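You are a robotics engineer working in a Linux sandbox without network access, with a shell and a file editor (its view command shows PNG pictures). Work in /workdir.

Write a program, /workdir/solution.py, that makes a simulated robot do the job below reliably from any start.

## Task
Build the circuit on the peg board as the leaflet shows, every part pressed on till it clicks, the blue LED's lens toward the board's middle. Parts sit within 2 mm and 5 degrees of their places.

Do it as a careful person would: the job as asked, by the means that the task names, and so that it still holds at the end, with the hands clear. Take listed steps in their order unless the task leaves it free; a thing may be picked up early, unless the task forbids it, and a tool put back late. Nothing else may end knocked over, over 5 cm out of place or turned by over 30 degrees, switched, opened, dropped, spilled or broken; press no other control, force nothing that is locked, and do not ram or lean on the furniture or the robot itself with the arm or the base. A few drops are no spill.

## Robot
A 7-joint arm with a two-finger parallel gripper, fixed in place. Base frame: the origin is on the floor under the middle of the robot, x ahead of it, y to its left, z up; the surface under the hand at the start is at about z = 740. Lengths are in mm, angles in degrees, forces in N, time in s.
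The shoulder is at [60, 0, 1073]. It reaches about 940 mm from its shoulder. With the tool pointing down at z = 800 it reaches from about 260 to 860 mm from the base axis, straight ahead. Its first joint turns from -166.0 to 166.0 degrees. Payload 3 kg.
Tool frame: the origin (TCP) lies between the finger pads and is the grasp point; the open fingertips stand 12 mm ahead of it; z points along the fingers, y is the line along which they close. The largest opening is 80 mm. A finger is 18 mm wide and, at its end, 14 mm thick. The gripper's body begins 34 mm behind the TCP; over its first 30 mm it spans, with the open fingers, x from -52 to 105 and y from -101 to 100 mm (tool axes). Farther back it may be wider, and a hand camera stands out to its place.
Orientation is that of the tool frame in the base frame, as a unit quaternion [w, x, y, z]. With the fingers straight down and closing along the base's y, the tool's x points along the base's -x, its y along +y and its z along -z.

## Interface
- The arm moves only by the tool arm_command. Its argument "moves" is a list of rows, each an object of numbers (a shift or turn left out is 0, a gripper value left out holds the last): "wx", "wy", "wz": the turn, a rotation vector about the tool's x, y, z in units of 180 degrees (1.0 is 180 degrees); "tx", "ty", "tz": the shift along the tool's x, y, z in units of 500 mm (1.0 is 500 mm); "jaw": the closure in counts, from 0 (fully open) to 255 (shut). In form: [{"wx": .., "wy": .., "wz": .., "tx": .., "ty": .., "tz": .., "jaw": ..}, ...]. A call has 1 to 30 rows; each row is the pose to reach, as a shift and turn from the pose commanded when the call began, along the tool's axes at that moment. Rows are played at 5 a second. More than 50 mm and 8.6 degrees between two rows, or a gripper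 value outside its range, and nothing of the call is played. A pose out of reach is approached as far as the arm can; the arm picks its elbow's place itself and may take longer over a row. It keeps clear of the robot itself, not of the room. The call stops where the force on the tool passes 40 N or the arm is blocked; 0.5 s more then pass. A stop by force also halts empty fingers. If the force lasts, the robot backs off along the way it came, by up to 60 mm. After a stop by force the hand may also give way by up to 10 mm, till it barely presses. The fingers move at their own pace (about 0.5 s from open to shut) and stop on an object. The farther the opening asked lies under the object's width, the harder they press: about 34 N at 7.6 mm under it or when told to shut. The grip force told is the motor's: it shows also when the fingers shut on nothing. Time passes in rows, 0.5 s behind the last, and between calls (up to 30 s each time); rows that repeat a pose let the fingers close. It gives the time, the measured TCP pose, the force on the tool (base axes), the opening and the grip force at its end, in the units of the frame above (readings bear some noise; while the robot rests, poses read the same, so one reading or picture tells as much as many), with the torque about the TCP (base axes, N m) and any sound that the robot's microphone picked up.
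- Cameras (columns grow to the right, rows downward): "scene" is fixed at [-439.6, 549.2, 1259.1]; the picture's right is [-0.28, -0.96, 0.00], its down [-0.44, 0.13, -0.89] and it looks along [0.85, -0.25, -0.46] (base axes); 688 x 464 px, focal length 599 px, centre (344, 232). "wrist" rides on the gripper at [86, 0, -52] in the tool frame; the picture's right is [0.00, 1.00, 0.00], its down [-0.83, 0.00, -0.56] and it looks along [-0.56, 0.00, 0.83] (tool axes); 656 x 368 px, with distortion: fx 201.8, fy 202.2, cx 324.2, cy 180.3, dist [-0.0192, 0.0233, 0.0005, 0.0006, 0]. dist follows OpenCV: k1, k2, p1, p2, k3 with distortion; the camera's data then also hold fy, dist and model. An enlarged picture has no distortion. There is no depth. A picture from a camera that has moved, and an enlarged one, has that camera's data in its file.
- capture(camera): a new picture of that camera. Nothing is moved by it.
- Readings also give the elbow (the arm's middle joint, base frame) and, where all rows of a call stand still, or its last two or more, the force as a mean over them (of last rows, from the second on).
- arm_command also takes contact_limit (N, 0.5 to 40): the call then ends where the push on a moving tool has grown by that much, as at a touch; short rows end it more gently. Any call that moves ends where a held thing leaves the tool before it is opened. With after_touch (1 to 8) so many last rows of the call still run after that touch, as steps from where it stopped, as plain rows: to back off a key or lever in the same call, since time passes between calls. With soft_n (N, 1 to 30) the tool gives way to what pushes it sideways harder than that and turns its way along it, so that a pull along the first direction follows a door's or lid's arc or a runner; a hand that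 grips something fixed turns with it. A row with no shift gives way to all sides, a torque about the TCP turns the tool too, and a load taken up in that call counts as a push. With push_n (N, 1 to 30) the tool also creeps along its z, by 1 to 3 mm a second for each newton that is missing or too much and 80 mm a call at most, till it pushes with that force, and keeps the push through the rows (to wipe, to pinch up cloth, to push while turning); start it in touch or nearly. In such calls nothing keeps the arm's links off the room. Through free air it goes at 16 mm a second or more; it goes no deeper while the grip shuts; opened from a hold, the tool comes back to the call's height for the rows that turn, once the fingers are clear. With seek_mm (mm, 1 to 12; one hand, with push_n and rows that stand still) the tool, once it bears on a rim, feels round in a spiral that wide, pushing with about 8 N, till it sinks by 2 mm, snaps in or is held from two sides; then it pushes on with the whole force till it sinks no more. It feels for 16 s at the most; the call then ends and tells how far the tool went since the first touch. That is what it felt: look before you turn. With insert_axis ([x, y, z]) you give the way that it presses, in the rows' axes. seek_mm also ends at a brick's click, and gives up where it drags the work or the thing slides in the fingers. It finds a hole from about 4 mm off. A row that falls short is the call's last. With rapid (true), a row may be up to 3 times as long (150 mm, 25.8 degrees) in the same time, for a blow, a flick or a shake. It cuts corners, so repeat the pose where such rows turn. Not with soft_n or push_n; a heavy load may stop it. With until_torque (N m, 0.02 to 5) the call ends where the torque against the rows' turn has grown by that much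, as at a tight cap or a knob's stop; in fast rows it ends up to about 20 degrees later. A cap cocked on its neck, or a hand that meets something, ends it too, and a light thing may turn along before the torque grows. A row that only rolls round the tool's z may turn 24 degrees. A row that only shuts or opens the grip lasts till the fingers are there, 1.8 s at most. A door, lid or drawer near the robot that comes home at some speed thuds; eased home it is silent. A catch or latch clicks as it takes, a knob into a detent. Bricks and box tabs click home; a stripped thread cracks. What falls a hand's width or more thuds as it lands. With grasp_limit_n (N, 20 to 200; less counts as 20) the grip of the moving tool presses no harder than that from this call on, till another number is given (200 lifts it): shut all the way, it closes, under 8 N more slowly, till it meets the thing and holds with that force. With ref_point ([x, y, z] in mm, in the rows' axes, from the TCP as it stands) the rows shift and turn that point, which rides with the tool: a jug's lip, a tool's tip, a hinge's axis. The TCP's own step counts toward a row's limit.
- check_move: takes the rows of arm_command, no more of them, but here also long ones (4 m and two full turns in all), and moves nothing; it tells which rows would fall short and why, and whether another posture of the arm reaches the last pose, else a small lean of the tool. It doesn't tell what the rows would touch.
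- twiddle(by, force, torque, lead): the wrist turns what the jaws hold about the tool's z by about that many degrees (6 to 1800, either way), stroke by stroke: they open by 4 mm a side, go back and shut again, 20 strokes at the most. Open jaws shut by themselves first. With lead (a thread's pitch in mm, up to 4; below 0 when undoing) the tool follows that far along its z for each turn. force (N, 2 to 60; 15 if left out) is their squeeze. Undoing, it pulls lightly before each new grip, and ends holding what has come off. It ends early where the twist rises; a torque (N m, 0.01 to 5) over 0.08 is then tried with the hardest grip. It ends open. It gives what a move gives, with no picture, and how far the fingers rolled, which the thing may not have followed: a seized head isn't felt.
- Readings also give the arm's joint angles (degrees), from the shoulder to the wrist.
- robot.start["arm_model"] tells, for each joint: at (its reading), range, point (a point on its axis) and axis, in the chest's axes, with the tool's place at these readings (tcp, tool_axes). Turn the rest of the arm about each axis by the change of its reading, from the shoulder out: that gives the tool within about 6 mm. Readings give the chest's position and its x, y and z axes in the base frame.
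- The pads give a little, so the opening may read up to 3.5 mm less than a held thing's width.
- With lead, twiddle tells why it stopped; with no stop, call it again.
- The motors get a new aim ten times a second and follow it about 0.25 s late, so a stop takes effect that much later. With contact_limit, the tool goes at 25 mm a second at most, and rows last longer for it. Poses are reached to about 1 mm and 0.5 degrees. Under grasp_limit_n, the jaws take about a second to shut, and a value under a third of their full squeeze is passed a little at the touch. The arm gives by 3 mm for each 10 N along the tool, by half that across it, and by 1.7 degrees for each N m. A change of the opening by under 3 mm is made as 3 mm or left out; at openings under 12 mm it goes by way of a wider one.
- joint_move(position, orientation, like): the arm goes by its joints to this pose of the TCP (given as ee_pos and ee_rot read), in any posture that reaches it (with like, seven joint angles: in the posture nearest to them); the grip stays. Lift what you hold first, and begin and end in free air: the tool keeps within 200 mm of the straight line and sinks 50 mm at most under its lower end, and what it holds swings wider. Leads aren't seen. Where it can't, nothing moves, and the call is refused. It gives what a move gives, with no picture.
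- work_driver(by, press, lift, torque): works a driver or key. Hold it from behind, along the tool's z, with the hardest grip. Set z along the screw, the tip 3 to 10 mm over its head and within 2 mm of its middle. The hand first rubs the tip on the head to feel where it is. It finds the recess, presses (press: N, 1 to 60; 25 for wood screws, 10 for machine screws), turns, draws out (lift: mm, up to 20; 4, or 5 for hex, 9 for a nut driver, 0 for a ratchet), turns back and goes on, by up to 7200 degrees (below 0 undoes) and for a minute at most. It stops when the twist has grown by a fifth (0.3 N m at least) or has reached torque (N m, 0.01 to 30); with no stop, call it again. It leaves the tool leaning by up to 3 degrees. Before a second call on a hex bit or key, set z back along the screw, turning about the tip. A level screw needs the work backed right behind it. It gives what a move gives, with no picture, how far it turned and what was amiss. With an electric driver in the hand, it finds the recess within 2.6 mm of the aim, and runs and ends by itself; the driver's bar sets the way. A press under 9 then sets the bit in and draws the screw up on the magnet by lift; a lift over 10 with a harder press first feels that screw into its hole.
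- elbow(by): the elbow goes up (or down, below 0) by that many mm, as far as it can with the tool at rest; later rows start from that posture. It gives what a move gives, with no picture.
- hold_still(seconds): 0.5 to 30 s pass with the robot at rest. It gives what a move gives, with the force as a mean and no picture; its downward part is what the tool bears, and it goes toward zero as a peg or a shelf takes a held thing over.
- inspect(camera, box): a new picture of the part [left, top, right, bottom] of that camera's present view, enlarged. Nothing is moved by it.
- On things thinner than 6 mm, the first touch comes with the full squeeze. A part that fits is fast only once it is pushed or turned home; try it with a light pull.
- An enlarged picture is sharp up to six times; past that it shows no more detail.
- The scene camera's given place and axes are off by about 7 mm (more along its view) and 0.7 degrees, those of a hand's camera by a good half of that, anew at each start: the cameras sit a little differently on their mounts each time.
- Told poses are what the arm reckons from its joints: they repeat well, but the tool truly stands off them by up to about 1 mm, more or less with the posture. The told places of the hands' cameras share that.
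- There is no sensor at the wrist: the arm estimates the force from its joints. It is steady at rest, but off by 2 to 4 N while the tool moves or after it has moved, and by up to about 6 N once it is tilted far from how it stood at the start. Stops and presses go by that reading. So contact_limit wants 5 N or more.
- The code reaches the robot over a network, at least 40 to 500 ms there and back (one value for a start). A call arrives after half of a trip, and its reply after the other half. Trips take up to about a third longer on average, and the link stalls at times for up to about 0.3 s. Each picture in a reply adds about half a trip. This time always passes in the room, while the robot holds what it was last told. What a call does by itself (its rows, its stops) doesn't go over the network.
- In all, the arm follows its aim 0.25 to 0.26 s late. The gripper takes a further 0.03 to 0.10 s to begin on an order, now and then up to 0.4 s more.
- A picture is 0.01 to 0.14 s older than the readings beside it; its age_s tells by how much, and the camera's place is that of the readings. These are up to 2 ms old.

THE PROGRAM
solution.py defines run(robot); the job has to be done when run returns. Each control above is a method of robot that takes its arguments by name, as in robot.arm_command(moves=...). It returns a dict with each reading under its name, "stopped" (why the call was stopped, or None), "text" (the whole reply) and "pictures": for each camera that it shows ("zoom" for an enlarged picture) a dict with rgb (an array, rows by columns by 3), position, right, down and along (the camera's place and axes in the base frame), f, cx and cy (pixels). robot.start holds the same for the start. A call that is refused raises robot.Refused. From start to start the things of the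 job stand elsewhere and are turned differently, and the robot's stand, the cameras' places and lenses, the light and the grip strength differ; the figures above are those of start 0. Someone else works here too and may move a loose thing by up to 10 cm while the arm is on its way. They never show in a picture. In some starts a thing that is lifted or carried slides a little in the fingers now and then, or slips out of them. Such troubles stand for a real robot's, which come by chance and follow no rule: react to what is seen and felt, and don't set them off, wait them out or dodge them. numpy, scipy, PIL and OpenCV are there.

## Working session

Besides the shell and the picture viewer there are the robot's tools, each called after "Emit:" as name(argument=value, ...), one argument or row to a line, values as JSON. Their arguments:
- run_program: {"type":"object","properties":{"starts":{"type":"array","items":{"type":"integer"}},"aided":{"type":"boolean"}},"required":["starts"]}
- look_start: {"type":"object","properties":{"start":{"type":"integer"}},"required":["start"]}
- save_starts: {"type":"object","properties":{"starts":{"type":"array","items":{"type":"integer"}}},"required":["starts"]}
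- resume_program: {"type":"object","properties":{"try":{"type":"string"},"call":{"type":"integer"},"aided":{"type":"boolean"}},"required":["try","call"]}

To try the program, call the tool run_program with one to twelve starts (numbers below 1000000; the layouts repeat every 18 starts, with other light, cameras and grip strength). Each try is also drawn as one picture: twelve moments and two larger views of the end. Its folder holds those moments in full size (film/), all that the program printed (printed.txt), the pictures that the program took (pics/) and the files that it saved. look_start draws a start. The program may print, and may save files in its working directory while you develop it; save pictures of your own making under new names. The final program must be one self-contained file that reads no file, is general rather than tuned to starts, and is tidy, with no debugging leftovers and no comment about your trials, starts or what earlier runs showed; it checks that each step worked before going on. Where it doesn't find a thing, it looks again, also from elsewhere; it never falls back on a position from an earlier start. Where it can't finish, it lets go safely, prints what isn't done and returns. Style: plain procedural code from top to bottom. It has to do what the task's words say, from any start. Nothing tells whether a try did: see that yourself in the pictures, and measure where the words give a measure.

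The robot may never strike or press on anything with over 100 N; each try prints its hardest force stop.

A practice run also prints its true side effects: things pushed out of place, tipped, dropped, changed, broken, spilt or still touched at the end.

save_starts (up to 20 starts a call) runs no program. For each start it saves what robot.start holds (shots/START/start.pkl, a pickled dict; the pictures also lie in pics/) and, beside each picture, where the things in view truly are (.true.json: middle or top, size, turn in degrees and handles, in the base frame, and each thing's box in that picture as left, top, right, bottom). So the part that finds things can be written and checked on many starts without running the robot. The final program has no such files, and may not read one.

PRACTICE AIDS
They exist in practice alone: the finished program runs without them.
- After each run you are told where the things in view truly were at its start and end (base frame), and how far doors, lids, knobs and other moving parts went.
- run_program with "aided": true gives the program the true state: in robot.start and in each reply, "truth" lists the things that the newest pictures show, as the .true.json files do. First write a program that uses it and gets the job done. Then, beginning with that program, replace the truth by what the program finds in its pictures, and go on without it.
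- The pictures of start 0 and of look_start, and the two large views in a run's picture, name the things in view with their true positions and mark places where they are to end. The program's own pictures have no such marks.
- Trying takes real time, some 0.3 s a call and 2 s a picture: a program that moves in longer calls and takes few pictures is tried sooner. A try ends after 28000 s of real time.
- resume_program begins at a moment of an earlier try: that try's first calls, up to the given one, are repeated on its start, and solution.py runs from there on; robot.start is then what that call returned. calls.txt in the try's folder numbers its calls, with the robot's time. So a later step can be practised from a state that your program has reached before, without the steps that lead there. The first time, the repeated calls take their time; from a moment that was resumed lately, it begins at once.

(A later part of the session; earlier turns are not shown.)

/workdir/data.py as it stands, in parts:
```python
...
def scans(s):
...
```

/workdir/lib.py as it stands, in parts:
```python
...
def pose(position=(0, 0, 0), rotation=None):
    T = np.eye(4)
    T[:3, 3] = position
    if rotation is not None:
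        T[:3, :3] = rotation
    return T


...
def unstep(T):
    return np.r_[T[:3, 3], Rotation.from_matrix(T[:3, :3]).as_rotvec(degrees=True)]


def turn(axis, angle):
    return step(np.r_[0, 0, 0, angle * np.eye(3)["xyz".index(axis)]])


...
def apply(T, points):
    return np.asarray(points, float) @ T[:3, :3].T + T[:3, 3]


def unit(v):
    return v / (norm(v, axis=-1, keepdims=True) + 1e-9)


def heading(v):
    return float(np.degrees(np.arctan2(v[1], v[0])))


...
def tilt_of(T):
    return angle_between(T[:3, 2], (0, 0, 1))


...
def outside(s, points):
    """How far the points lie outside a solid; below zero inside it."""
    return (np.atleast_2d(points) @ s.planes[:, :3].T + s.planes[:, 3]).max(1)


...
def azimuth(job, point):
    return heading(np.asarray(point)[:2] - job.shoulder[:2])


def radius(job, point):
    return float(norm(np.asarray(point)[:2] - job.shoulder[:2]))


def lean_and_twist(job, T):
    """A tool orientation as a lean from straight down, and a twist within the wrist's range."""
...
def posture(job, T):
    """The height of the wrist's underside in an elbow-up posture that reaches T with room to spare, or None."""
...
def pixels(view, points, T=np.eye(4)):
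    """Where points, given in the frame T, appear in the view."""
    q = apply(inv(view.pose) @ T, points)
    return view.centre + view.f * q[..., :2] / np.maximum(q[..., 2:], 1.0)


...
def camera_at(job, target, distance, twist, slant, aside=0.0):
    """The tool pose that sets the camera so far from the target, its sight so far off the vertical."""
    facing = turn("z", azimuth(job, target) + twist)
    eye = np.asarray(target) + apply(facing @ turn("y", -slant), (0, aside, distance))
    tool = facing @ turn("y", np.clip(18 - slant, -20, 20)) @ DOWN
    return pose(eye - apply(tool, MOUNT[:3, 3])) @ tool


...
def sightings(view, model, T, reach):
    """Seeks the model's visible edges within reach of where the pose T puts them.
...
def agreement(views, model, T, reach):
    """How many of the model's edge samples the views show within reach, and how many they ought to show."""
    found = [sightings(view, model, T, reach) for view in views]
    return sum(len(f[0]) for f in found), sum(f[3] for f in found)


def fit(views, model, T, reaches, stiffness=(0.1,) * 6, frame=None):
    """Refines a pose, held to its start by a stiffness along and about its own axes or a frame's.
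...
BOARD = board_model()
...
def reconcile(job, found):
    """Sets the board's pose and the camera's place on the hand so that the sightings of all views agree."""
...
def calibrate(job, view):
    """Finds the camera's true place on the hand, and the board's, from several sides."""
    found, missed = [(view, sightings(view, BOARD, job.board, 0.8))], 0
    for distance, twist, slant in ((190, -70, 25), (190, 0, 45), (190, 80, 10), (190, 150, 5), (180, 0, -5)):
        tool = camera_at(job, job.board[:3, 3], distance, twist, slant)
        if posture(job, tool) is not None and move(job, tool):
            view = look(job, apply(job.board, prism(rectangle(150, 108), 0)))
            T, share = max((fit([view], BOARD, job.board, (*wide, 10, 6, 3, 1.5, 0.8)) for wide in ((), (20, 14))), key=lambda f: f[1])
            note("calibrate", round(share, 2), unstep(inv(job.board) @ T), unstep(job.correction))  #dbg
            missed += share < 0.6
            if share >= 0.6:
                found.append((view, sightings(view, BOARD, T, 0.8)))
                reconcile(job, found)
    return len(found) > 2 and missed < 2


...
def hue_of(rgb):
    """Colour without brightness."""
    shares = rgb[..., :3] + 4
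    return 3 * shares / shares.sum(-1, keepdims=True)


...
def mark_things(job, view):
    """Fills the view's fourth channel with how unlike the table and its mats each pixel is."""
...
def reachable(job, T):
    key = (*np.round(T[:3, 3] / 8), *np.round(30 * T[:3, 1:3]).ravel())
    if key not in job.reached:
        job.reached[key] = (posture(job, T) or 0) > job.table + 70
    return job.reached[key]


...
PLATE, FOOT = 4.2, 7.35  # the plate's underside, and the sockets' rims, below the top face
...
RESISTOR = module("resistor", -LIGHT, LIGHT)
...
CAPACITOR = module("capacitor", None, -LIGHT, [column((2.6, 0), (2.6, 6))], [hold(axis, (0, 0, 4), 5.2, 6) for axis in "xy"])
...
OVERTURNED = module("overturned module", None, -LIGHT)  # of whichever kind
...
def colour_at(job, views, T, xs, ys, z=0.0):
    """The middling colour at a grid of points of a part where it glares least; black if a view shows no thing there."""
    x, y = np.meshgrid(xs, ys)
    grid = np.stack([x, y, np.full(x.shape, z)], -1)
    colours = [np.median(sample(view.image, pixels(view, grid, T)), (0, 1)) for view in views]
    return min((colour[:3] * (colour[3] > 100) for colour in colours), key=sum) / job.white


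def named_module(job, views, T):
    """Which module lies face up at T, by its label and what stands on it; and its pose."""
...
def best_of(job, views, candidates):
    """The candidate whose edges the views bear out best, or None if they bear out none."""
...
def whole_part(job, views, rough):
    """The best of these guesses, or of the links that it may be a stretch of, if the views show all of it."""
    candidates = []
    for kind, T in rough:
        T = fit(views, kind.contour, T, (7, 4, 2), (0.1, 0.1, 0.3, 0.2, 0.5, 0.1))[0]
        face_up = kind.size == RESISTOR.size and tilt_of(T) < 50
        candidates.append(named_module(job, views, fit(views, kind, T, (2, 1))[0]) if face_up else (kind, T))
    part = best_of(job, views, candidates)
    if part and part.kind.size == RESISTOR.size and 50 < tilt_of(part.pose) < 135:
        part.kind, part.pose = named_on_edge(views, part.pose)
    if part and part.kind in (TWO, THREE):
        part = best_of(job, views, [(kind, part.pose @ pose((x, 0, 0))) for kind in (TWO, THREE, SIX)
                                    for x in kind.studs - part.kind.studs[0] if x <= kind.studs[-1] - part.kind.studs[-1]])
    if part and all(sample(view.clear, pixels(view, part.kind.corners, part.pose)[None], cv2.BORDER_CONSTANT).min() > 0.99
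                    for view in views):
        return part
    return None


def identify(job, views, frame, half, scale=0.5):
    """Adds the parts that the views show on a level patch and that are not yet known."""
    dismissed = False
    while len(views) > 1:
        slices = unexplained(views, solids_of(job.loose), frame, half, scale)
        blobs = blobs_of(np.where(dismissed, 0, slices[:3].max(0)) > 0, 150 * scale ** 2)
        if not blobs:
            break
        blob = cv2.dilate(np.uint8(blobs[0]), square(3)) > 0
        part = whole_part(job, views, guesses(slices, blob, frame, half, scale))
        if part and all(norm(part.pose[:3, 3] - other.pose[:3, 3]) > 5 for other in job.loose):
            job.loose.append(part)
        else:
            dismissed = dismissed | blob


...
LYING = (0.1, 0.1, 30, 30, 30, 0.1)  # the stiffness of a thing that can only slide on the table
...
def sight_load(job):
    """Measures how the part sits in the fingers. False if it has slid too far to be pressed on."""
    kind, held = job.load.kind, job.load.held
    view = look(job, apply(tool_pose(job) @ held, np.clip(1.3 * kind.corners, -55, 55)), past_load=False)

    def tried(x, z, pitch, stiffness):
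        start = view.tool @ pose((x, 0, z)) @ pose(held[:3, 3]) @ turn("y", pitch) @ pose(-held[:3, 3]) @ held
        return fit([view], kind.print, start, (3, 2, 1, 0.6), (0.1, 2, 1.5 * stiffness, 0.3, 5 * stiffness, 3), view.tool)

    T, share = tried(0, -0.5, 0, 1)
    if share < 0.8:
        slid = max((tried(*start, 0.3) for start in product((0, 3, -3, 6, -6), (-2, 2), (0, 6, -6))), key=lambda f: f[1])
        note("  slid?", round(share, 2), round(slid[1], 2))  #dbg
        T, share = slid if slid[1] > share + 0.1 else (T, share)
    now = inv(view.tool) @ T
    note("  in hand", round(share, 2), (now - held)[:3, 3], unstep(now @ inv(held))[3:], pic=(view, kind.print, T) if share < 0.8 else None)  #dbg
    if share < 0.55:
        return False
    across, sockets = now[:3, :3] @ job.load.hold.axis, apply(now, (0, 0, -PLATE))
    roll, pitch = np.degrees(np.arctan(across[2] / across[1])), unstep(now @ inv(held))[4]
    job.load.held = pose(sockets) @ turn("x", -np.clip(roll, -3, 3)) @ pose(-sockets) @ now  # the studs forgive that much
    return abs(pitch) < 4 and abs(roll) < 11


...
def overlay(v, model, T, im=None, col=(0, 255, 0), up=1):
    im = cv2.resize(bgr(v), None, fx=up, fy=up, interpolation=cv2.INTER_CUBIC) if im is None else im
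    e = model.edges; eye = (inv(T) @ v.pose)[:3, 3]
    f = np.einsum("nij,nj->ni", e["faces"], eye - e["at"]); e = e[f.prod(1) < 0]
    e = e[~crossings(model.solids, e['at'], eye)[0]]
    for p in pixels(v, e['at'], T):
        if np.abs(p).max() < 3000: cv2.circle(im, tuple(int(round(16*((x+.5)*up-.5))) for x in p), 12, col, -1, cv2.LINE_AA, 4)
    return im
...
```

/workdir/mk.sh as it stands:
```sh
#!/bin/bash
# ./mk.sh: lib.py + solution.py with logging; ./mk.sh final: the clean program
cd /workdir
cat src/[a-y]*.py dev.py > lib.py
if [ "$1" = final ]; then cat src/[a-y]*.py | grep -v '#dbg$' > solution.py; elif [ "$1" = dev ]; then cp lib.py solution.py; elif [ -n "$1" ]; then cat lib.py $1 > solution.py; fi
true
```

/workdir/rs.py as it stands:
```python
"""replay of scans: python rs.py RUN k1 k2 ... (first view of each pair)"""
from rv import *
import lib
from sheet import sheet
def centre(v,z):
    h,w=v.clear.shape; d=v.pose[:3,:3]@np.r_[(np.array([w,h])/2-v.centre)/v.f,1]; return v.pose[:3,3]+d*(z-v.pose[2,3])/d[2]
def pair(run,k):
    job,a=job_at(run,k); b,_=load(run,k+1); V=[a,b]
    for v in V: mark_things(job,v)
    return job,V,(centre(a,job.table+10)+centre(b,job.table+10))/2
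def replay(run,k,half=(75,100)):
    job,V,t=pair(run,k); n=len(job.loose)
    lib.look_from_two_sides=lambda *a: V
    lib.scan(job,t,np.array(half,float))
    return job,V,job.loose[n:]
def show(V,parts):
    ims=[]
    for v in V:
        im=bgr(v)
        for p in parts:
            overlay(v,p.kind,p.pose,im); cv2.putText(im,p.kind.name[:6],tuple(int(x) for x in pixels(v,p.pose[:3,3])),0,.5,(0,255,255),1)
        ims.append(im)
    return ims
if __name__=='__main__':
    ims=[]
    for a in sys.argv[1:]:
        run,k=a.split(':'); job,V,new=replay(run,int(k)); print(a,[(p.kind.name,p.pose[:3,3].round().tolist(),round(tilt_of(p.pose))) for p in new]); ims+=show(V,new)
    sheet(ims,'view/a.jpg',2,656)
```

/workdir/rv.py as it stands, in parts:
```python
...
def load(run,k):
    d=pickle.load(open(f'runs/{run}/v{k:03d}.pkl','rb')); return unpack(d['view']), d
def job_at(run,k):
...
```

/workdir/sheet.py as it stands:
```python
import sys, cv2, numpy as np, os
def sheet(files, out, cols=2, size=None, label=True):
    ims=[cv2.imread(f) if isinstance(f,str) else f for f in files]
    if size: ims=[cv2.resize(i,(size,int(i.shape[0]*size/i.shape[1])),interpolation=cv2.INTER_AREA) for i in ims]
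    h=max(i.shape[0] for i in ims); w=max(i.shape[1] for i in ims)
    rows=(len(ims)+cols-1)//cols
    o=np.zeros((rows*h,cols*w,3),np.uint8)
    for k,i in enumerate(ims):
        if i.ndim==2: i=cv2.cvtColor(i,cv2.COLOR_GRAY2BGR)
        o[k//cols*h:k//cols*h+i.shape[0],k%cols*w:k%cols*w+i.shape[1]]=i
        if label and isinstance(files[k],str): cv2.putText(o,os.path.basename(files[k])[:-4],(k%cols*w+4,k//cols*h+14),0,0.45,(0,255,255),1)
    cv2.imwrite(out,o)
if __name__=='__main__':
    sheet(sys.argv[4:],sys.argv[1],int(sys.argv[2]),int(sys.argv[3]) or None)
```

View /workdir/view/a.jpg

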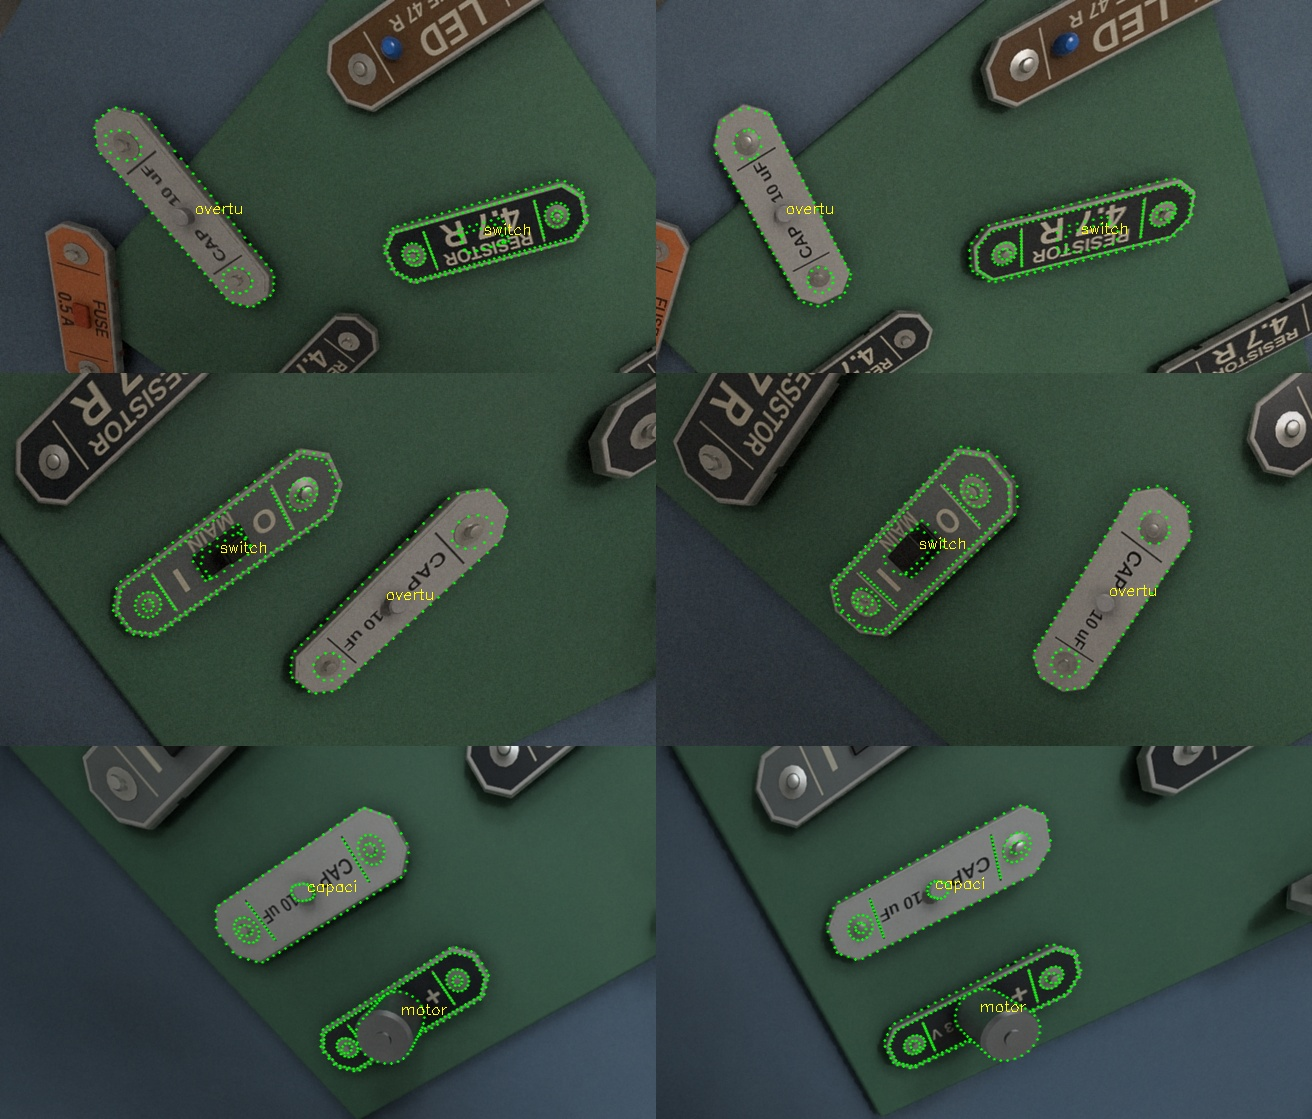

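```bash
cd /workdir && cat > t51.py <<'E'
from rs import *
import lib
def nm(job,views,T):
    label = colour_at(job, views, T, np.r_[-33:34:2.0], (-8, -7, -6, 6, 7, 8))
    rim = colour_at(job, views, T, np.r_[-30:31:2.0], (-10.3, 10.3)).mean()
    r=_nm(job,views,T); print('   ',T[:3,3].round(1),round(tilt_of(T)),label.round(),round(rim),(label.mean()/rim).round(2),hue_of(label).round(2),r[0].name); return r
_nm=lib.named_module; lib.named_module=nm
_b=lib.best_of
def bo(job,views,c):
    R=[]
    for kind,T in c:
        T = fit(views, kind, T, (3, 2, 1, 0.6))[0]; a,s=agreement(views, kind, T, 0.6); R.append((2*a-s,a,s,kind.name,round(tilt_of(T)),round(apply(T, kind.corners)[:, 2].min()-job.table,1)))
    print('  ',sorted(R,reverse=True)[:5]); return _b(job,views,c)
lib.best_of=bo
for a in sys.argv[1:]:
    run,k=a.split(':'); print(a); job,V,new=replay(run,int(k)); print(job.white)
E
python t51.py 030_start36:42 030_start36:44
```

```text
030_start36:42
    [565.6 102.9 753.5] 0 [31. 33. 35.] 87 0.38 [0.94 1.   1.06] resistor
    [565.6 103.4 752.7] 4 [29. 31. 33.] 114 0.27 [0.94 1.   1.06] resistor
    [565.8 103.3 752.5] 1 [29. 32. 34.] 113 0.28 [0.93 1.01 1.06] resistor
    [564.9 102.9 751.8] 38 [29. 31. 33.] 60 0.51 [0.94 1.   1.06] switch
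    [565.1 102.7 751.6] 38 [29. 31. 34.] 60 0.53 [0.94 1.   1.07] switch
    [565.  103.1 752.3] 28 [29. 31. 33.] 61 0.51 [0.93 1.   1.07] switch
   [(218, 317, 416, 'switch', 2, np.float64(6.3)), (196, 306, 416, 'switch', 7, np.float64(4.5)), (190, 303, 416, 'switch', 7, np.float64(4.3)), (180, 298, 416, 'resistor', 1, np.float64(6.4)), (176, 296, 416, 'resistor', 0, np.float64(6.5))]
    [571.3  -7.6 751.9] 5 [103. 104. 104.] 99 1.05 [1. 1. 1.] capacitor
    [571.8  -7.8 751.4] 5 [103. 104. 103.] 100 1.04 [1. 1. 1.] capacitor
    [571.7  -7.8 751.3] 5 [103. 104. 104.] 100 1.03 [1. 1. 1.] capacitor
   [(90, 109, 128, 'overturned module', 175, np.float64(2.8)), (90, 109, 128, 'overturned module', 175, np.float64(2.8)), (60, 118, 176, 'capacitor', 5, np.float64(1.6)), (56, 116, 176, 'capacitor', 5, np.float64(1.6)), (56, 116, 176, 'capacitor', 5, np.float64(1.6))]
[1.06 1.   0.94]
030_start36:44
    [681.4 129.9 753.2] 1 [111. 112. 112.] 107 1.05 [0.99 1.   1.  ] capacitor
    [681.4 129.9 753.8] 2 [111. 112. 112.] 104 1.08 [1. 1. 1.] capacitor
    [681.3 129.9 753.3] 1 [111. 112. 112.] 106 1.06 [0.99 1.   1.  ] capacitor
   [(100, 114, 128, 'overturned module', 179, np.float64(6.5)), (100, 114, 128, 'overturned module', 179, np.float64(6.5)), (98, 137, 176, 'capacitor', 2, np.float64(6.2)), (98, 137, 176, 'capacitor', 2, np.float64(6.2)), (98, 137, 176, 'capacitor', 2, np.float64(6.2))]
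    [675.8  68.2 752.8] 0 [62. 66. 65.] 97 0.66 [0.96 1.02 1.01] switch
    [675.8  68.1 752.7] 0 [61. 66. 65.] 98 0.66 [0.96 1.03 1.01] switch
    [675.9  68.  752.6] 0 [62. 66. 65.] 98 0.66 [0.96 1.03 1.01] switch
   [(190, 303, 416, 'switch', 1, np.float64(5.1)), (188, 302, 416, 'switch', 1, np.float64(5.1)), (188, 302, 416, 'switch', 1, np.float64(5.1)), (82, 105, 128, 'overturned module', 180, np.float64(5.9)), (78, 103, 128, 'overturned module', 180, np.float64(5.9))]
[1.06 1.   0.94]
```

```bash
cd /workdir && cat > t52.py <<'E'
from rs import *
job,V,t=pair('030_start36',44)
job2,V2,new=replay('030_start36',44)
P=[p for p in new if p.kind is OVERTURNED][0].pose
T=pose((*P[:2,3],753.4))@turn('z',heading(P[:3,0]))
ims=[]
for m in (CAPACITOR,):
    T1,sh=fit(V,m,T,(3,2,1,.6)); print(sh,T1[:3,3],tilt_of(T1),[agreement([v],CAPACITOR.print,T1,r) for v in V for r in (.6,1,2)],[agreement([v],CAPACITOR.contour,T1,.6) for v in V])
    for v in V:
        c=pixels(v,T1[:3,3]); im=overlay(v,m,T1,up=2); x,y=(2*c).astype(int); ims.append(cv2.copyMakeBorder(im,300,300,300,300,0)[y+300-230:y+300+230,x+300-300:x+300+300])
    for v in V:
        c=pixels(v,T1[:3,3]); im=cv2.resize(cv2.cvtColor(v.image[...,3].astype(np.uint8),cv2.COLOR_GRAY2BGR),None,fx=2,fy=2); overlay(v,m,T1,im,(0,0,255),2); x,y=(2*c).astype(int); ims.append(cv2.copyMakeBorder(im,300,300,300,300,0)[y+300-230:y+300+230,x+300-300:x+300+300])
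sheet(ims,'view/a.jpg',2,600)
E
python t52.py
```

```text
0.7159090909090909 [681.25 130.03 753.48] 1.6403288111327192 [(24, 24), (24, 24), (24, 24), (0, 24), (10, 24), (24, 24)] [(62, 64), (51, 64)]
```

View /workdir/view/a.jpg

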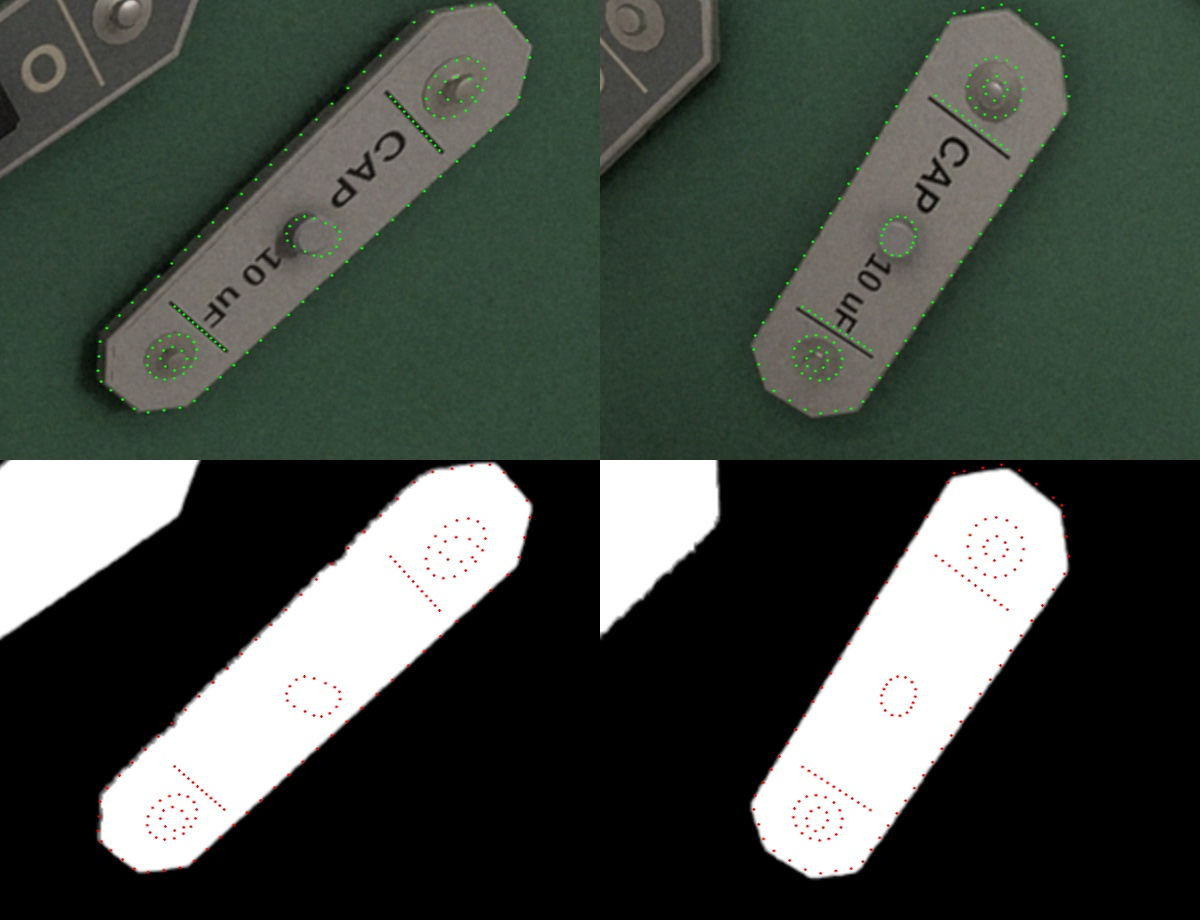

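```bash
cd /workdir && grep calibrate runs/030_start3*/log.txt | cut -c10-; cat > t53.py <<'E'
from rv import *
import ast
for run in sys.argv[1:]:
    out=[]
    for l in list(open(f'runs/{run}/scans.txt'))[:14]:
        k,n,frame,half,found=ast.literal_eval(l)
        if n<2 or not found: continue
        job,a=job_at(run,k); V=[a,load(run,k+1)[0]]
        for v in V: mark_things(job,v)
        try: job2,_=job_at(run,k+2)
        except: continue
        ds=[]
        for p in job2.loose[len(job.loose):]:
            if tilt_of(p.pose)>20: continue
            Ts=[fit([v],p.kind.print,p.pose,(2,1,.6),LYING,np.eye(4)) for v in V]
            if min(t[1] for t in Ts)<.7: continue
            base=unit(V[1].pose[:3,3]-V[0].pose[:3,3]); d=Ts[1][0][:3,3]-Ts[0][0][:3,3]
            ds.append(np.cross(base,d)[2])
        if ds: out.append((round(radius(job,np.array(frame)[:3,3])),round(azimuth(job,np.array(frame)[:3,3])),round(float(np.mean(ds)),2)))
    print(run,out,flush=True)
E
python t53.py 030_start36 030_start37 030_start38 030_start39
```

```text
start36/log.txt:17 calibrate 0.98 [ 0.74 -7.78  0.08 -0.67  0.01  0.1 ] [0. 0. 0. 0. 0. 0.]
start36/log.txt:22 calibrate 0.93 [ 0.66  0.8   0.28  0.09 -0.02  0.03] [-3.91 -1.23 -0.73  0.53 -0.5  -0.05]
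start36/log.txt:27 calibrate 0.99 [ 0.61 -0.49  0.29  0.06  0.29 -0.02] [-6.49 -1.78 -1.81  0.46  0.38 -0.88]
start36/log.txt:32 calibrate 0.99 [-0.26  0.55  0.04 -0.28  0.12 -0.  ] [-5.6  -1.74 -1.56  0.44  0.1  -0.61]
start36/log.txt:39 calibrate 0.98 [-0.03 -0.36  0.    0.1  -0.06 -0.  ] [-5.49 -2.18 -1.18  0.43  0.12 -0.72]
start37/log.txt:16 calibrate 0.98 [-1.03 -2.51 -0.12 -0.58 -0.13 -0.06] [0. 0. 0. 0. 0. 0.]
start37/log.txt:20 calibrate 0.96 [ 0.16 -1.05  0.12 -0.    0.07  0.03] [0.13 0.57 0.42 0.35 0.38 0.18]
start37/log.txt:25 calibrate 0.99 [-0.07  0.44  0.23 -0.03 -0.08 -0.01] [-0.34 -0.83  2.36  0.37  0.43  0.12]
start37/log.txt:29 calibrate 0.99 [-0.19 -0.28  0.01 -0.09  0.03  0.  ] [ 0.05 -1.23  2.69  0.3   0.34  0.22]
start37/log.txt:36 calibrate 0.98 [ 0.17 -0.04 -0.14  0.   -0.08  0.03] [ 0.02 -1.53  2.83  0.28  0.39  0.12]
start38/log.txt:17 calibrate 0.98 [ 0.67  2.79  0.26  0.15 -0.1  -0.02] [0. 0. 0. 0. 0. 0.]
start38/log.txt:22 calibrate 0.97 [-0.32  0.08 -0.07  0.08  0.1  -0.  ] [-0.61 -1.72 -0.74  0.16 -0.02  0.08]
start38/log.txt:26 calibrate 0.98 [-0.02 -0.31 -0.18  0.12  0.13 -0.01] [ 0.12 -1.16 -1.17  0.16 -0.27  0.43]
start38/log.txt:31 calibrate 0.98 [ 0.07  0.2  -0.1  -0.05  0.   -0.01] [ 0.12 -1.73 -1.07  0.07 -0.26  0.45]
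start38/log.txt:37 calibrate 0.99 [-0.42 -0.32  0.07  0.15 -0.05  0.06] [ 0.07 -1.9  -0.92  0.06 -0.28  0.5 ]
start39/log.txt:17 calibrate 0.98 [ 7.81  2.32  0.67  0.31 -0.07  0.03] [0. 0. 0. 0. 0. 0.]
start39/log.txt:21 calibrate 0.94 [ 0.68  0.95  0.99 -0.    0.04  0.01] [-4.64 -5.52 -0.32 -0.05 -0.2  -0.07]
start39/log.txt:25 calibrate 0.99 [-0.56 -1.22 -0.49  0.14 -0.11  0.01] [-2.98 -3.55 -2.54 -0.08 -0.54  0.18]
start39/log.txt:30 calibrate 0.99 [ 0.47 -0.88 -0.07  0.1   0.01 -0.03] [-4.6  -3.28 -3.12  0.02 -0.02 -0.55]
start39/log.txt:37 calibrate 0.98 [-0.33  0.82 -0.02  0.03 -0.15  0.05] [-4.12 -4.65 -2.58 -0.11 -0.26 -0.25]
030_start36 [(487, 6, -1.19), (589, 1, -1.13), (583, 20, -1.03), (598, 68, -1.02), (677, 72, -0.91), (542, 76, -0.95), (471, 77, -1.02), (626, 67, -0.81), (506, 6, -0.93), (633, 9, -0.94)]
030_start37 [(468, -19, -0.17), (565, -15, -0.61), (569, -32, 0.01), (516, -28, -0.18), (374, -22, -0.45), (450, -41, -0.44), (558, 35, -0.25), (603, 44, -0.66), (527, 48, 0.0), (633, 38, -0.25), (727, 35, -0.44)]
030_start38 [(593, 22, 0.54), (721, 21, 0.35), (470, 26, 0.52), (501, 9, 0.54), (634, 67, 0.61), (739, 69, 0.86), (673, 80, 0.97), (779, 79, 0.13), (543, 83, 0.44)]
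030_start39 [(519, -26, 0.25), (618, -19, 0.31), (665, -30, -0.17), (592, -37, 0.22), (514, -46, 0.29), (399, -25, 0.15), (490, 35, 0.85), (551, 45, -0.05), (577, 35, 0.07), (636, 36, -0.11), (701, 35, -0.14)]
```

```bash
cd /workdir && python rv.py 030_start36 1 22 && cat > t54.py <<'E'
from rv import *
import ast
def mismatch(run,corr):
    out=[]
    for l in list(open(f'runs/{run}/scans.txt'))[:11]:
        k,n,frame,half,found=ast.literal_eval(l)
        if n<2 or not found: continue
        job,a=job_at(run,k); V=[a,load(run,k+1)[0]]
        job2,_=job_at(run,k+2)
        for v in V: mark_things(job,v)
        for p in job2.loose[len(job.loose):]:
            if tilt_of(p.pose)>20: continue
            Ts=[fit([v],p.kind.print,p.pose,(2,1,.6),LYING,np.eye(4)) for v in V]
            if min(t[1] for t in Ts)<.7: continue
            row=[]
            for c in corr:
                P=[v.told@c@inv(v.pose)@T[0] for v,T in zip(V,Ts)]; E=[(v.told@c)[:3,3] for v in V]
                n_=unit(np.cross(P[0][:3,3]-E[0],P[1][:3,3]-E[1])); row.append(n_@(E[1]-E[0])*np.sign(np.cross(E[1]-E[0],n_)[2]))
            out.append(row)
    return np.array(out)
for run in sys.argv[1:]:
    job,_=job_at(run,8); ks=range(2,8)
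    def found(ks):
        F=[]
        for k in ks:
            v=load(run,k)[0]; v.pose=v.told@job.correction
            T,sh=fit([v],BOARD,job.board,(6,3,1.5,.8)); s=sightings(v,BOARD,T,.8)
            if sh>.6 and len(s[0])>100: F.append((v,s))
        return F
    kp=[k for k in range(20,70) if len(load(run,k)[1]['state']['loose'])>=19 and abs(load(run,k)[0].tool[2,3]-(job.board@job_at(run,k)[0].perches[0])[2,3])<3][:2]
    base,wide,per=found(ks),found(range(12,20)),found(kp)
    C=[]
    for F in (base,base+per,base+wide):
        j,_=job_at(run,8); reconcile(j,F); C.append(j.correction)
    M=mismatch(run,C)
    print(run,len(base),len(per),len(wide),'mean',M.mean(0),'sd',M.std(0)); 
    for c in C: print('    ',unstep(c))
E
python t54.py 030_start36 030_start37 030_start38 030_start39
```

```text
001 n 0 t 4 f 335 [ 385.  276. 1061.] 0 0
002 n 0 t 8 f 334 [412. 326. 986.] 0 0
003 n 0 t 11 f 252 [418. 315. 885.] 0 0
004 n 0 t 15 f 219 [383. 289. 868.] 0 0
005 n 0 t 20 f 298 [385. 351. 877.] 0 0
006 n 0 t 23 f 270 [354. 302. 873.] 0 0
007 n 0 t 31 f 266 [466. 366. 854.] 0 0
008 n 0 t 36 f 400 [ 388.  295. 1138.] 0 0
009 n 0 t 36 f 402 [ 388.  294. 1138.] 0 0
010 n 0 t 36 f 400 [ 388.  294. 1138.] 0 0
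011 n 0 t 36 f 402 [ 388.  295. 1138.] 0 0
012 n 0 t 42 f 400 [ 180.  458. 1069.] 0 0
013 n 0 t 42 f 402 [ 180.  458. 1069.] 0 0
014 n 0 t 42 f 400 [ 180.  458. 1069.] 0 0
015 n 0 t 42 f 402 [ 180.  458. 1069.] 0 0
016 n 0 t 50 f 400 [ 528.   70. 1070.] 0 0
017 n 0 t 50 f 402 [ 528.   70. 1070.] 0 0
018 n 0 t 50 f 400 [ 528.   70. 1070.] 0 0
019 n 0 t 50 f 402 [ 528.   70. 1070.] 0 0
020 n 0 t 58 f 393 [581. 125. 862.] 0 0
021 n 0 t 60 f 396 [594. -15. 863.] 0 0
022 n 0 t 68 f 396 [691. -62. 870.] 3 0
030_start36 6 2 2 mean [-0.99 -0.15  0.02] sd [0.1  0.09 0.09]
     [-5.16 -2.38 -0.99  0.41  0.03 -0.65]
     [-4.6  -2.59 -0.96  0.37 -0.21 -0.35]
     [-5.12 -2.29 -0.99  0.44 -0.11 -0.24]
030_start37 6 2 2 mean [-0.31  0.07  0.09] sd [0.25 0.24 0.24]
     [ 0.05 -1.44  2.75  0.29  0.44 -0.02]
     [ 0.1  -1.49  2.69  0.27  0.38  0.13]
     [ 0.16 -1.4   2.71  0.3   0.36  0.14]
030_start38 6 2 2 mean [ 0.57  0.03 -0.09] sd [0.22 0.21 0.21]
     [-0.02 -2.43 -0.44  0.01 -0.28  0.56]
     [-0.18 -2.26 -0.41  0.06 -0.17  0.35]
     [-0.33 -2.47 -0.15  0.03 -0.13  0.31]
030_start39 6 2 2 mean [ 0.23 -0.03  0.  ] sd [0.39 0.38 0.39]
     [-4.51 -5.88 -1.5  -0.24 -0.16 -0.34]
     [-4.47 -5.46 -1.31 -0.12 -0.14 -0.46]
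     [-4.44 -5.26 -1.07 -0.05 -0.15 -0.45]
```

```bash
cd /workdir && rm -rf src_v030 && cp -r src src_v030 && python - <<'E'
import re
def sub(f,a,b):
    s=open(f'src/{f}.py').read(); assert s.count(a)==1,(f,a,s.count(a)); open(f'src/{f}.py','w').write(s.replace(a,b))
sub('e_board','''    for distance, twist, slant in ((190, -70, 25), (190, 0, 45), (190, 80, 10), (190, 150, 5), (180, 0, -5)):
        tool = camera_at(job, job.board[:3, 3], distance, twist, slant)
''','''    for stand in ((190, -70, 25), (190, 0, 45), (190, 80, 10), (190, 150, 5), (180, 0, -5), (260, 0, 10, 140), (260, 0, 10, -140)):
        tool = camera_at(job, job.board[:3, 3], *stand)
''')
sub('e_board','return len(found) > 2 and missed < 2','return len(found) > 3 and missed < 2')
sub('g_travel','''        job.reached[key] = (posture(job, T) or 0) > job.table + 70
''','''        wound_up = abs(lean_and_twist(job, T)[1] - azimuth(job, T[:3, 3]) - 45) > 168
        job.reached[key] = not wound_up and (posture(job, T) or 0) > job.table + 70
''')
sub('i_find','''    part = best_of(job, views, candidates)
    if part and part.kind.size == RESISTOR.size and 50 < tilt_of(part.pose) < 135:
''','''    part = best_of(job, views, candidates)
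    if part and part.kind.size == RESISTOR.size and tilt_of(part.pose) < 50:
        part = best_of(job, views, [named_module(job, views, part.pose)])
    if part and part.kind.size == RESISTOR.size and 50 < tilt_of(part.pose) < 135:
''')
sub('i_find','''def identify(job, views, frame, half, scale=0.5):''','''def lies_flat(job, part):
    """Whether a part stands face up with all its sockets on one level ground."""
    feet = apply(part.pose, [(x, 0, -FOOT) for x in part.kind.studs])
    for ground in job.grounds[::-1]:
        off = outside(ground.solid, feet * (1, 1, 0) + (0, 0, ground.top - 10))
        if off.min() < 7:
            return off.max() < -7 and tilt_of(part.pose) < 20 and np.abs(feet[:, 2] - ground.top).max() < 3
    return False


def identify(job, views, frame, half, scale=0.5):''')
sub('i_find','''            job.loose.append(part)
        else:
''','''            if lies_flat(job, part):
                level = pose(part.pose[:3, 3]) @ turn("z", heading(part.pose[:3, 0]))
                part.pose = fit(views, part.kind, level, (2, 1, 0.6), (0.1, 0.1, 0.1, 300, 300, 0.1))[0]
            job.loose.append(part)
        else:
''')
sub('k_act','(0.1, 2, 1.5 * stiffness, 0.3, 5 * stiffness, 3), view.tool)','(0.1, 2, 3 * stiffness, 0.3, 4 * stiffness, 3), view.tool)')
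sub('k_act','slid = max((tried(*start, 0.3)','slid = max((tried(*start, 0.2)')
E
./mk.sh && grep -n "battery" src/*.py | head -3; cat > t55.py <<'E'
from rv import *
import ast
for run in sys.argv[1:]:
    for l in open(f'runs/{run}/scans.txt'):
        k,n,frame,half,found=ast.literal_eval(l)
        if n<2: continue
        job,a=job_at(run,k); V=[a,load(run,k+1)[0]]
        for v in V: mark_things(job,v)
        m=len(job.loose); identify(job,V,np.array(frame),np.array(half))
        print(run,k,[(n[:5],t) for n,t in found],'->',[(p.kind.name[:5],round(tilt_of(p.pose),1),round(p.pose[2,3]-job.table,1)) for p in job.loose[m:]],flush=True)
E
python t55.py 030_start36 | sed 's/np.float64//g' | cut -c12-220
```

```text
src/h_parts.py:66:BATTERY = kind_of("battery", (-28, 28), rectangle(38.6, 31.2, 0, 20.7),
src/h_parts.py:73:# The leaflet, level by level. A part's x runs from its first peg to its second: so the battery's
 20 [('switc', 7), ('overt', 175), ('LED', 1)] -> [('resis', 0.0, (13.9)), ('overt', 175.4, (8.0)), ('LED', 0.4, (12.3))]
 22 [('switc', 1), ('resis', 1), ('fuse', 1)] -> [('switc', 0.0, (12.0)), ('resis', 0.0, (12.3)), ('fuse', 0.0, (10.1))]
 24 [('overt', 179), ('lamp', 104)] -> [('overt', 178.7, (8.6)), ('lamp', 103.7, (18.9))]
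 26 [('resis', 6)] -> [('resis', 6.2, (12.1))]
 28 [('motor', 109)] -> [('motor', 108.7, (17.5))]
 30 [('six-s', 2), ('three', 4), ('two-s', 3)] -> [('six-s', 0.0, (13.7)), ('three', 3.7, (13.5)), ('two-s', 0.0, (14.5))]
 32 [('batte', 2)] -> [('batte', 0.0, (13.0))]
 34 [('six-s', 8), ('three', 1), ('three', 0), ('two-s', 2)] -> [('six-s', 0.0, (13.6)), ('three', 0.0, (13.4)), ('three', 0.0, (13.8)), ('two-s', 0.0, (13.6))]
 36 [('two-s', 5), ('two-s', 16)] -> [('two-s', 0.0, (14.7)), ('two-s', 0.0, (14.4))]
 38 [('three', 0), ('two-s', 9)] -> [('three', 0.0, (13.2)), ('two-s', 0.0, (14.1))]
 40 [('two-s', 1)] -> [('two-s', 0.0, (14.0))]
 42 [('resis', 3), ('overt', 175)] -> [('resis', 0.0, (13.9)), ('overt', 175.1, (8.1))]
 44 [('switc', 1), ('overt', 179)] -> [('switc', 0.0, (12.7)), ('overt', 179.2, (9.4))]
 64 [('two-s', 2)] -> [('two-s', 0.0, (7.1))]
 91 [('three', 7)] -> [('three', 0.0, (13.2))]
 106 [('six-s', 2)] -> [('six-s', 3.0, (15.3))]
 115 [('three', 8)] -> [('three', 0.0, (13.9))]
 118 [('three', 10)] -> [('three', 0.0, (13.5))]
 121 [('three', 8)] -> [('three', 0.0, (13.4))]
 124 [('three', 1)] -> [('three', 0.0, (13.4))]
 157 [('fuse', 0)] -> [('fuse', 0.0, (8.4))]
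 166 [('lamp', 0)] -> [('lamp', 0.0, (13.9))]
 175 [('resis', 1)] -> [('resis', 0.0, (13.0))]
 184 [] -> []
 201 [('overt', 175)] -> [('overt', 175.0, (8.4))]
 203 [('capac', 2)] -> [('capac', 0.0, (13.2))]
 205 [] -> []
 207 [('two-s', 85)] -> [('two-s', 85.2, (13.6))]
 210 [('two-s', 9)] -> [('two-s', 0.0, (14.0))]
 213 [('two-s', 1)] -> [('two-s', 0.0, (13.8))]
 222 [('two-s', 10)] -> [('two-s', 0.0, (14.0))]
 225 [('two-s', 10)] -> [('two-s', 0.0, (13.8))]
 228 [('two-s', 13)] -> [('two-s', 0.0, (14.2))]
 231 [('two-s', 1)] -> [('two-s', 0.0, (14.0))]
 240 [] -> []
 256 [('capac', 6)] -> [('capac', 6.3, (11.4))]
 258 [] -> []
 260 [('capac', 1)] -> [('capac', 0.0, (13.4))]
 262 [('capac', 13)] -> [('capac', 8.5, (11.2))]
 264 [] -> []
 266 [] -> []
 283 [('motor', 93)] -> [('motor', 93.0, (17.8))]
 286 [('motor', 0)] -> [('motor', 0.0, (13.2))]
 301 [('capac', 4)] -> [('capac', 0.0, (13.8))]
```

```bash
cd /workdir && python - <<'E'
def sub(f,a,b):
    s=open(f'src/{f}.py').read(); assert s.count(a)==1,(f,a,s.count(a)); open(f'src/{f}.py','w').write(s.replace(a,b))
sub('i_find','''    """Whether a part stands face up with all its sockets on one level ground."""
    feet = apply(part.pose, [(x, 0, -FOOT) for x in part.kind.studs])
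    for ground in job.grounds[::-1]:
        off = outside(ground.solid, feet * (1, 1, 0) + (0, 0, ground.top - 10))
        if off.min() < 7:
            return off.max() < -7 and tilt_of(part.pose) < 20 and np.abs(feet[:, 2] - ground.top).max() < 3
    return False
''','''    """Whether a part stands face up on its sockets, all on one level ground."""
    feet, corners = apply(part.pose, [(x, 0, -FOOT) for x in part.kind.studs]), apply(part.pose, part.kind.corners)
    for ground in job.grounds[::-1]:
        off = outside(ground.solid, corners * (1, 1, 0) + (0, 0, ground.top - 10))
        if off.min() < 1:
            return off.max() < -1 and tilt_of(part.pose) < 20 and np.abs(feet[:, 2] - ground.top).max() < 3
    return False
''')
E
./mk.sh dev && python -c "import solution"
```

```text
(no output)
```

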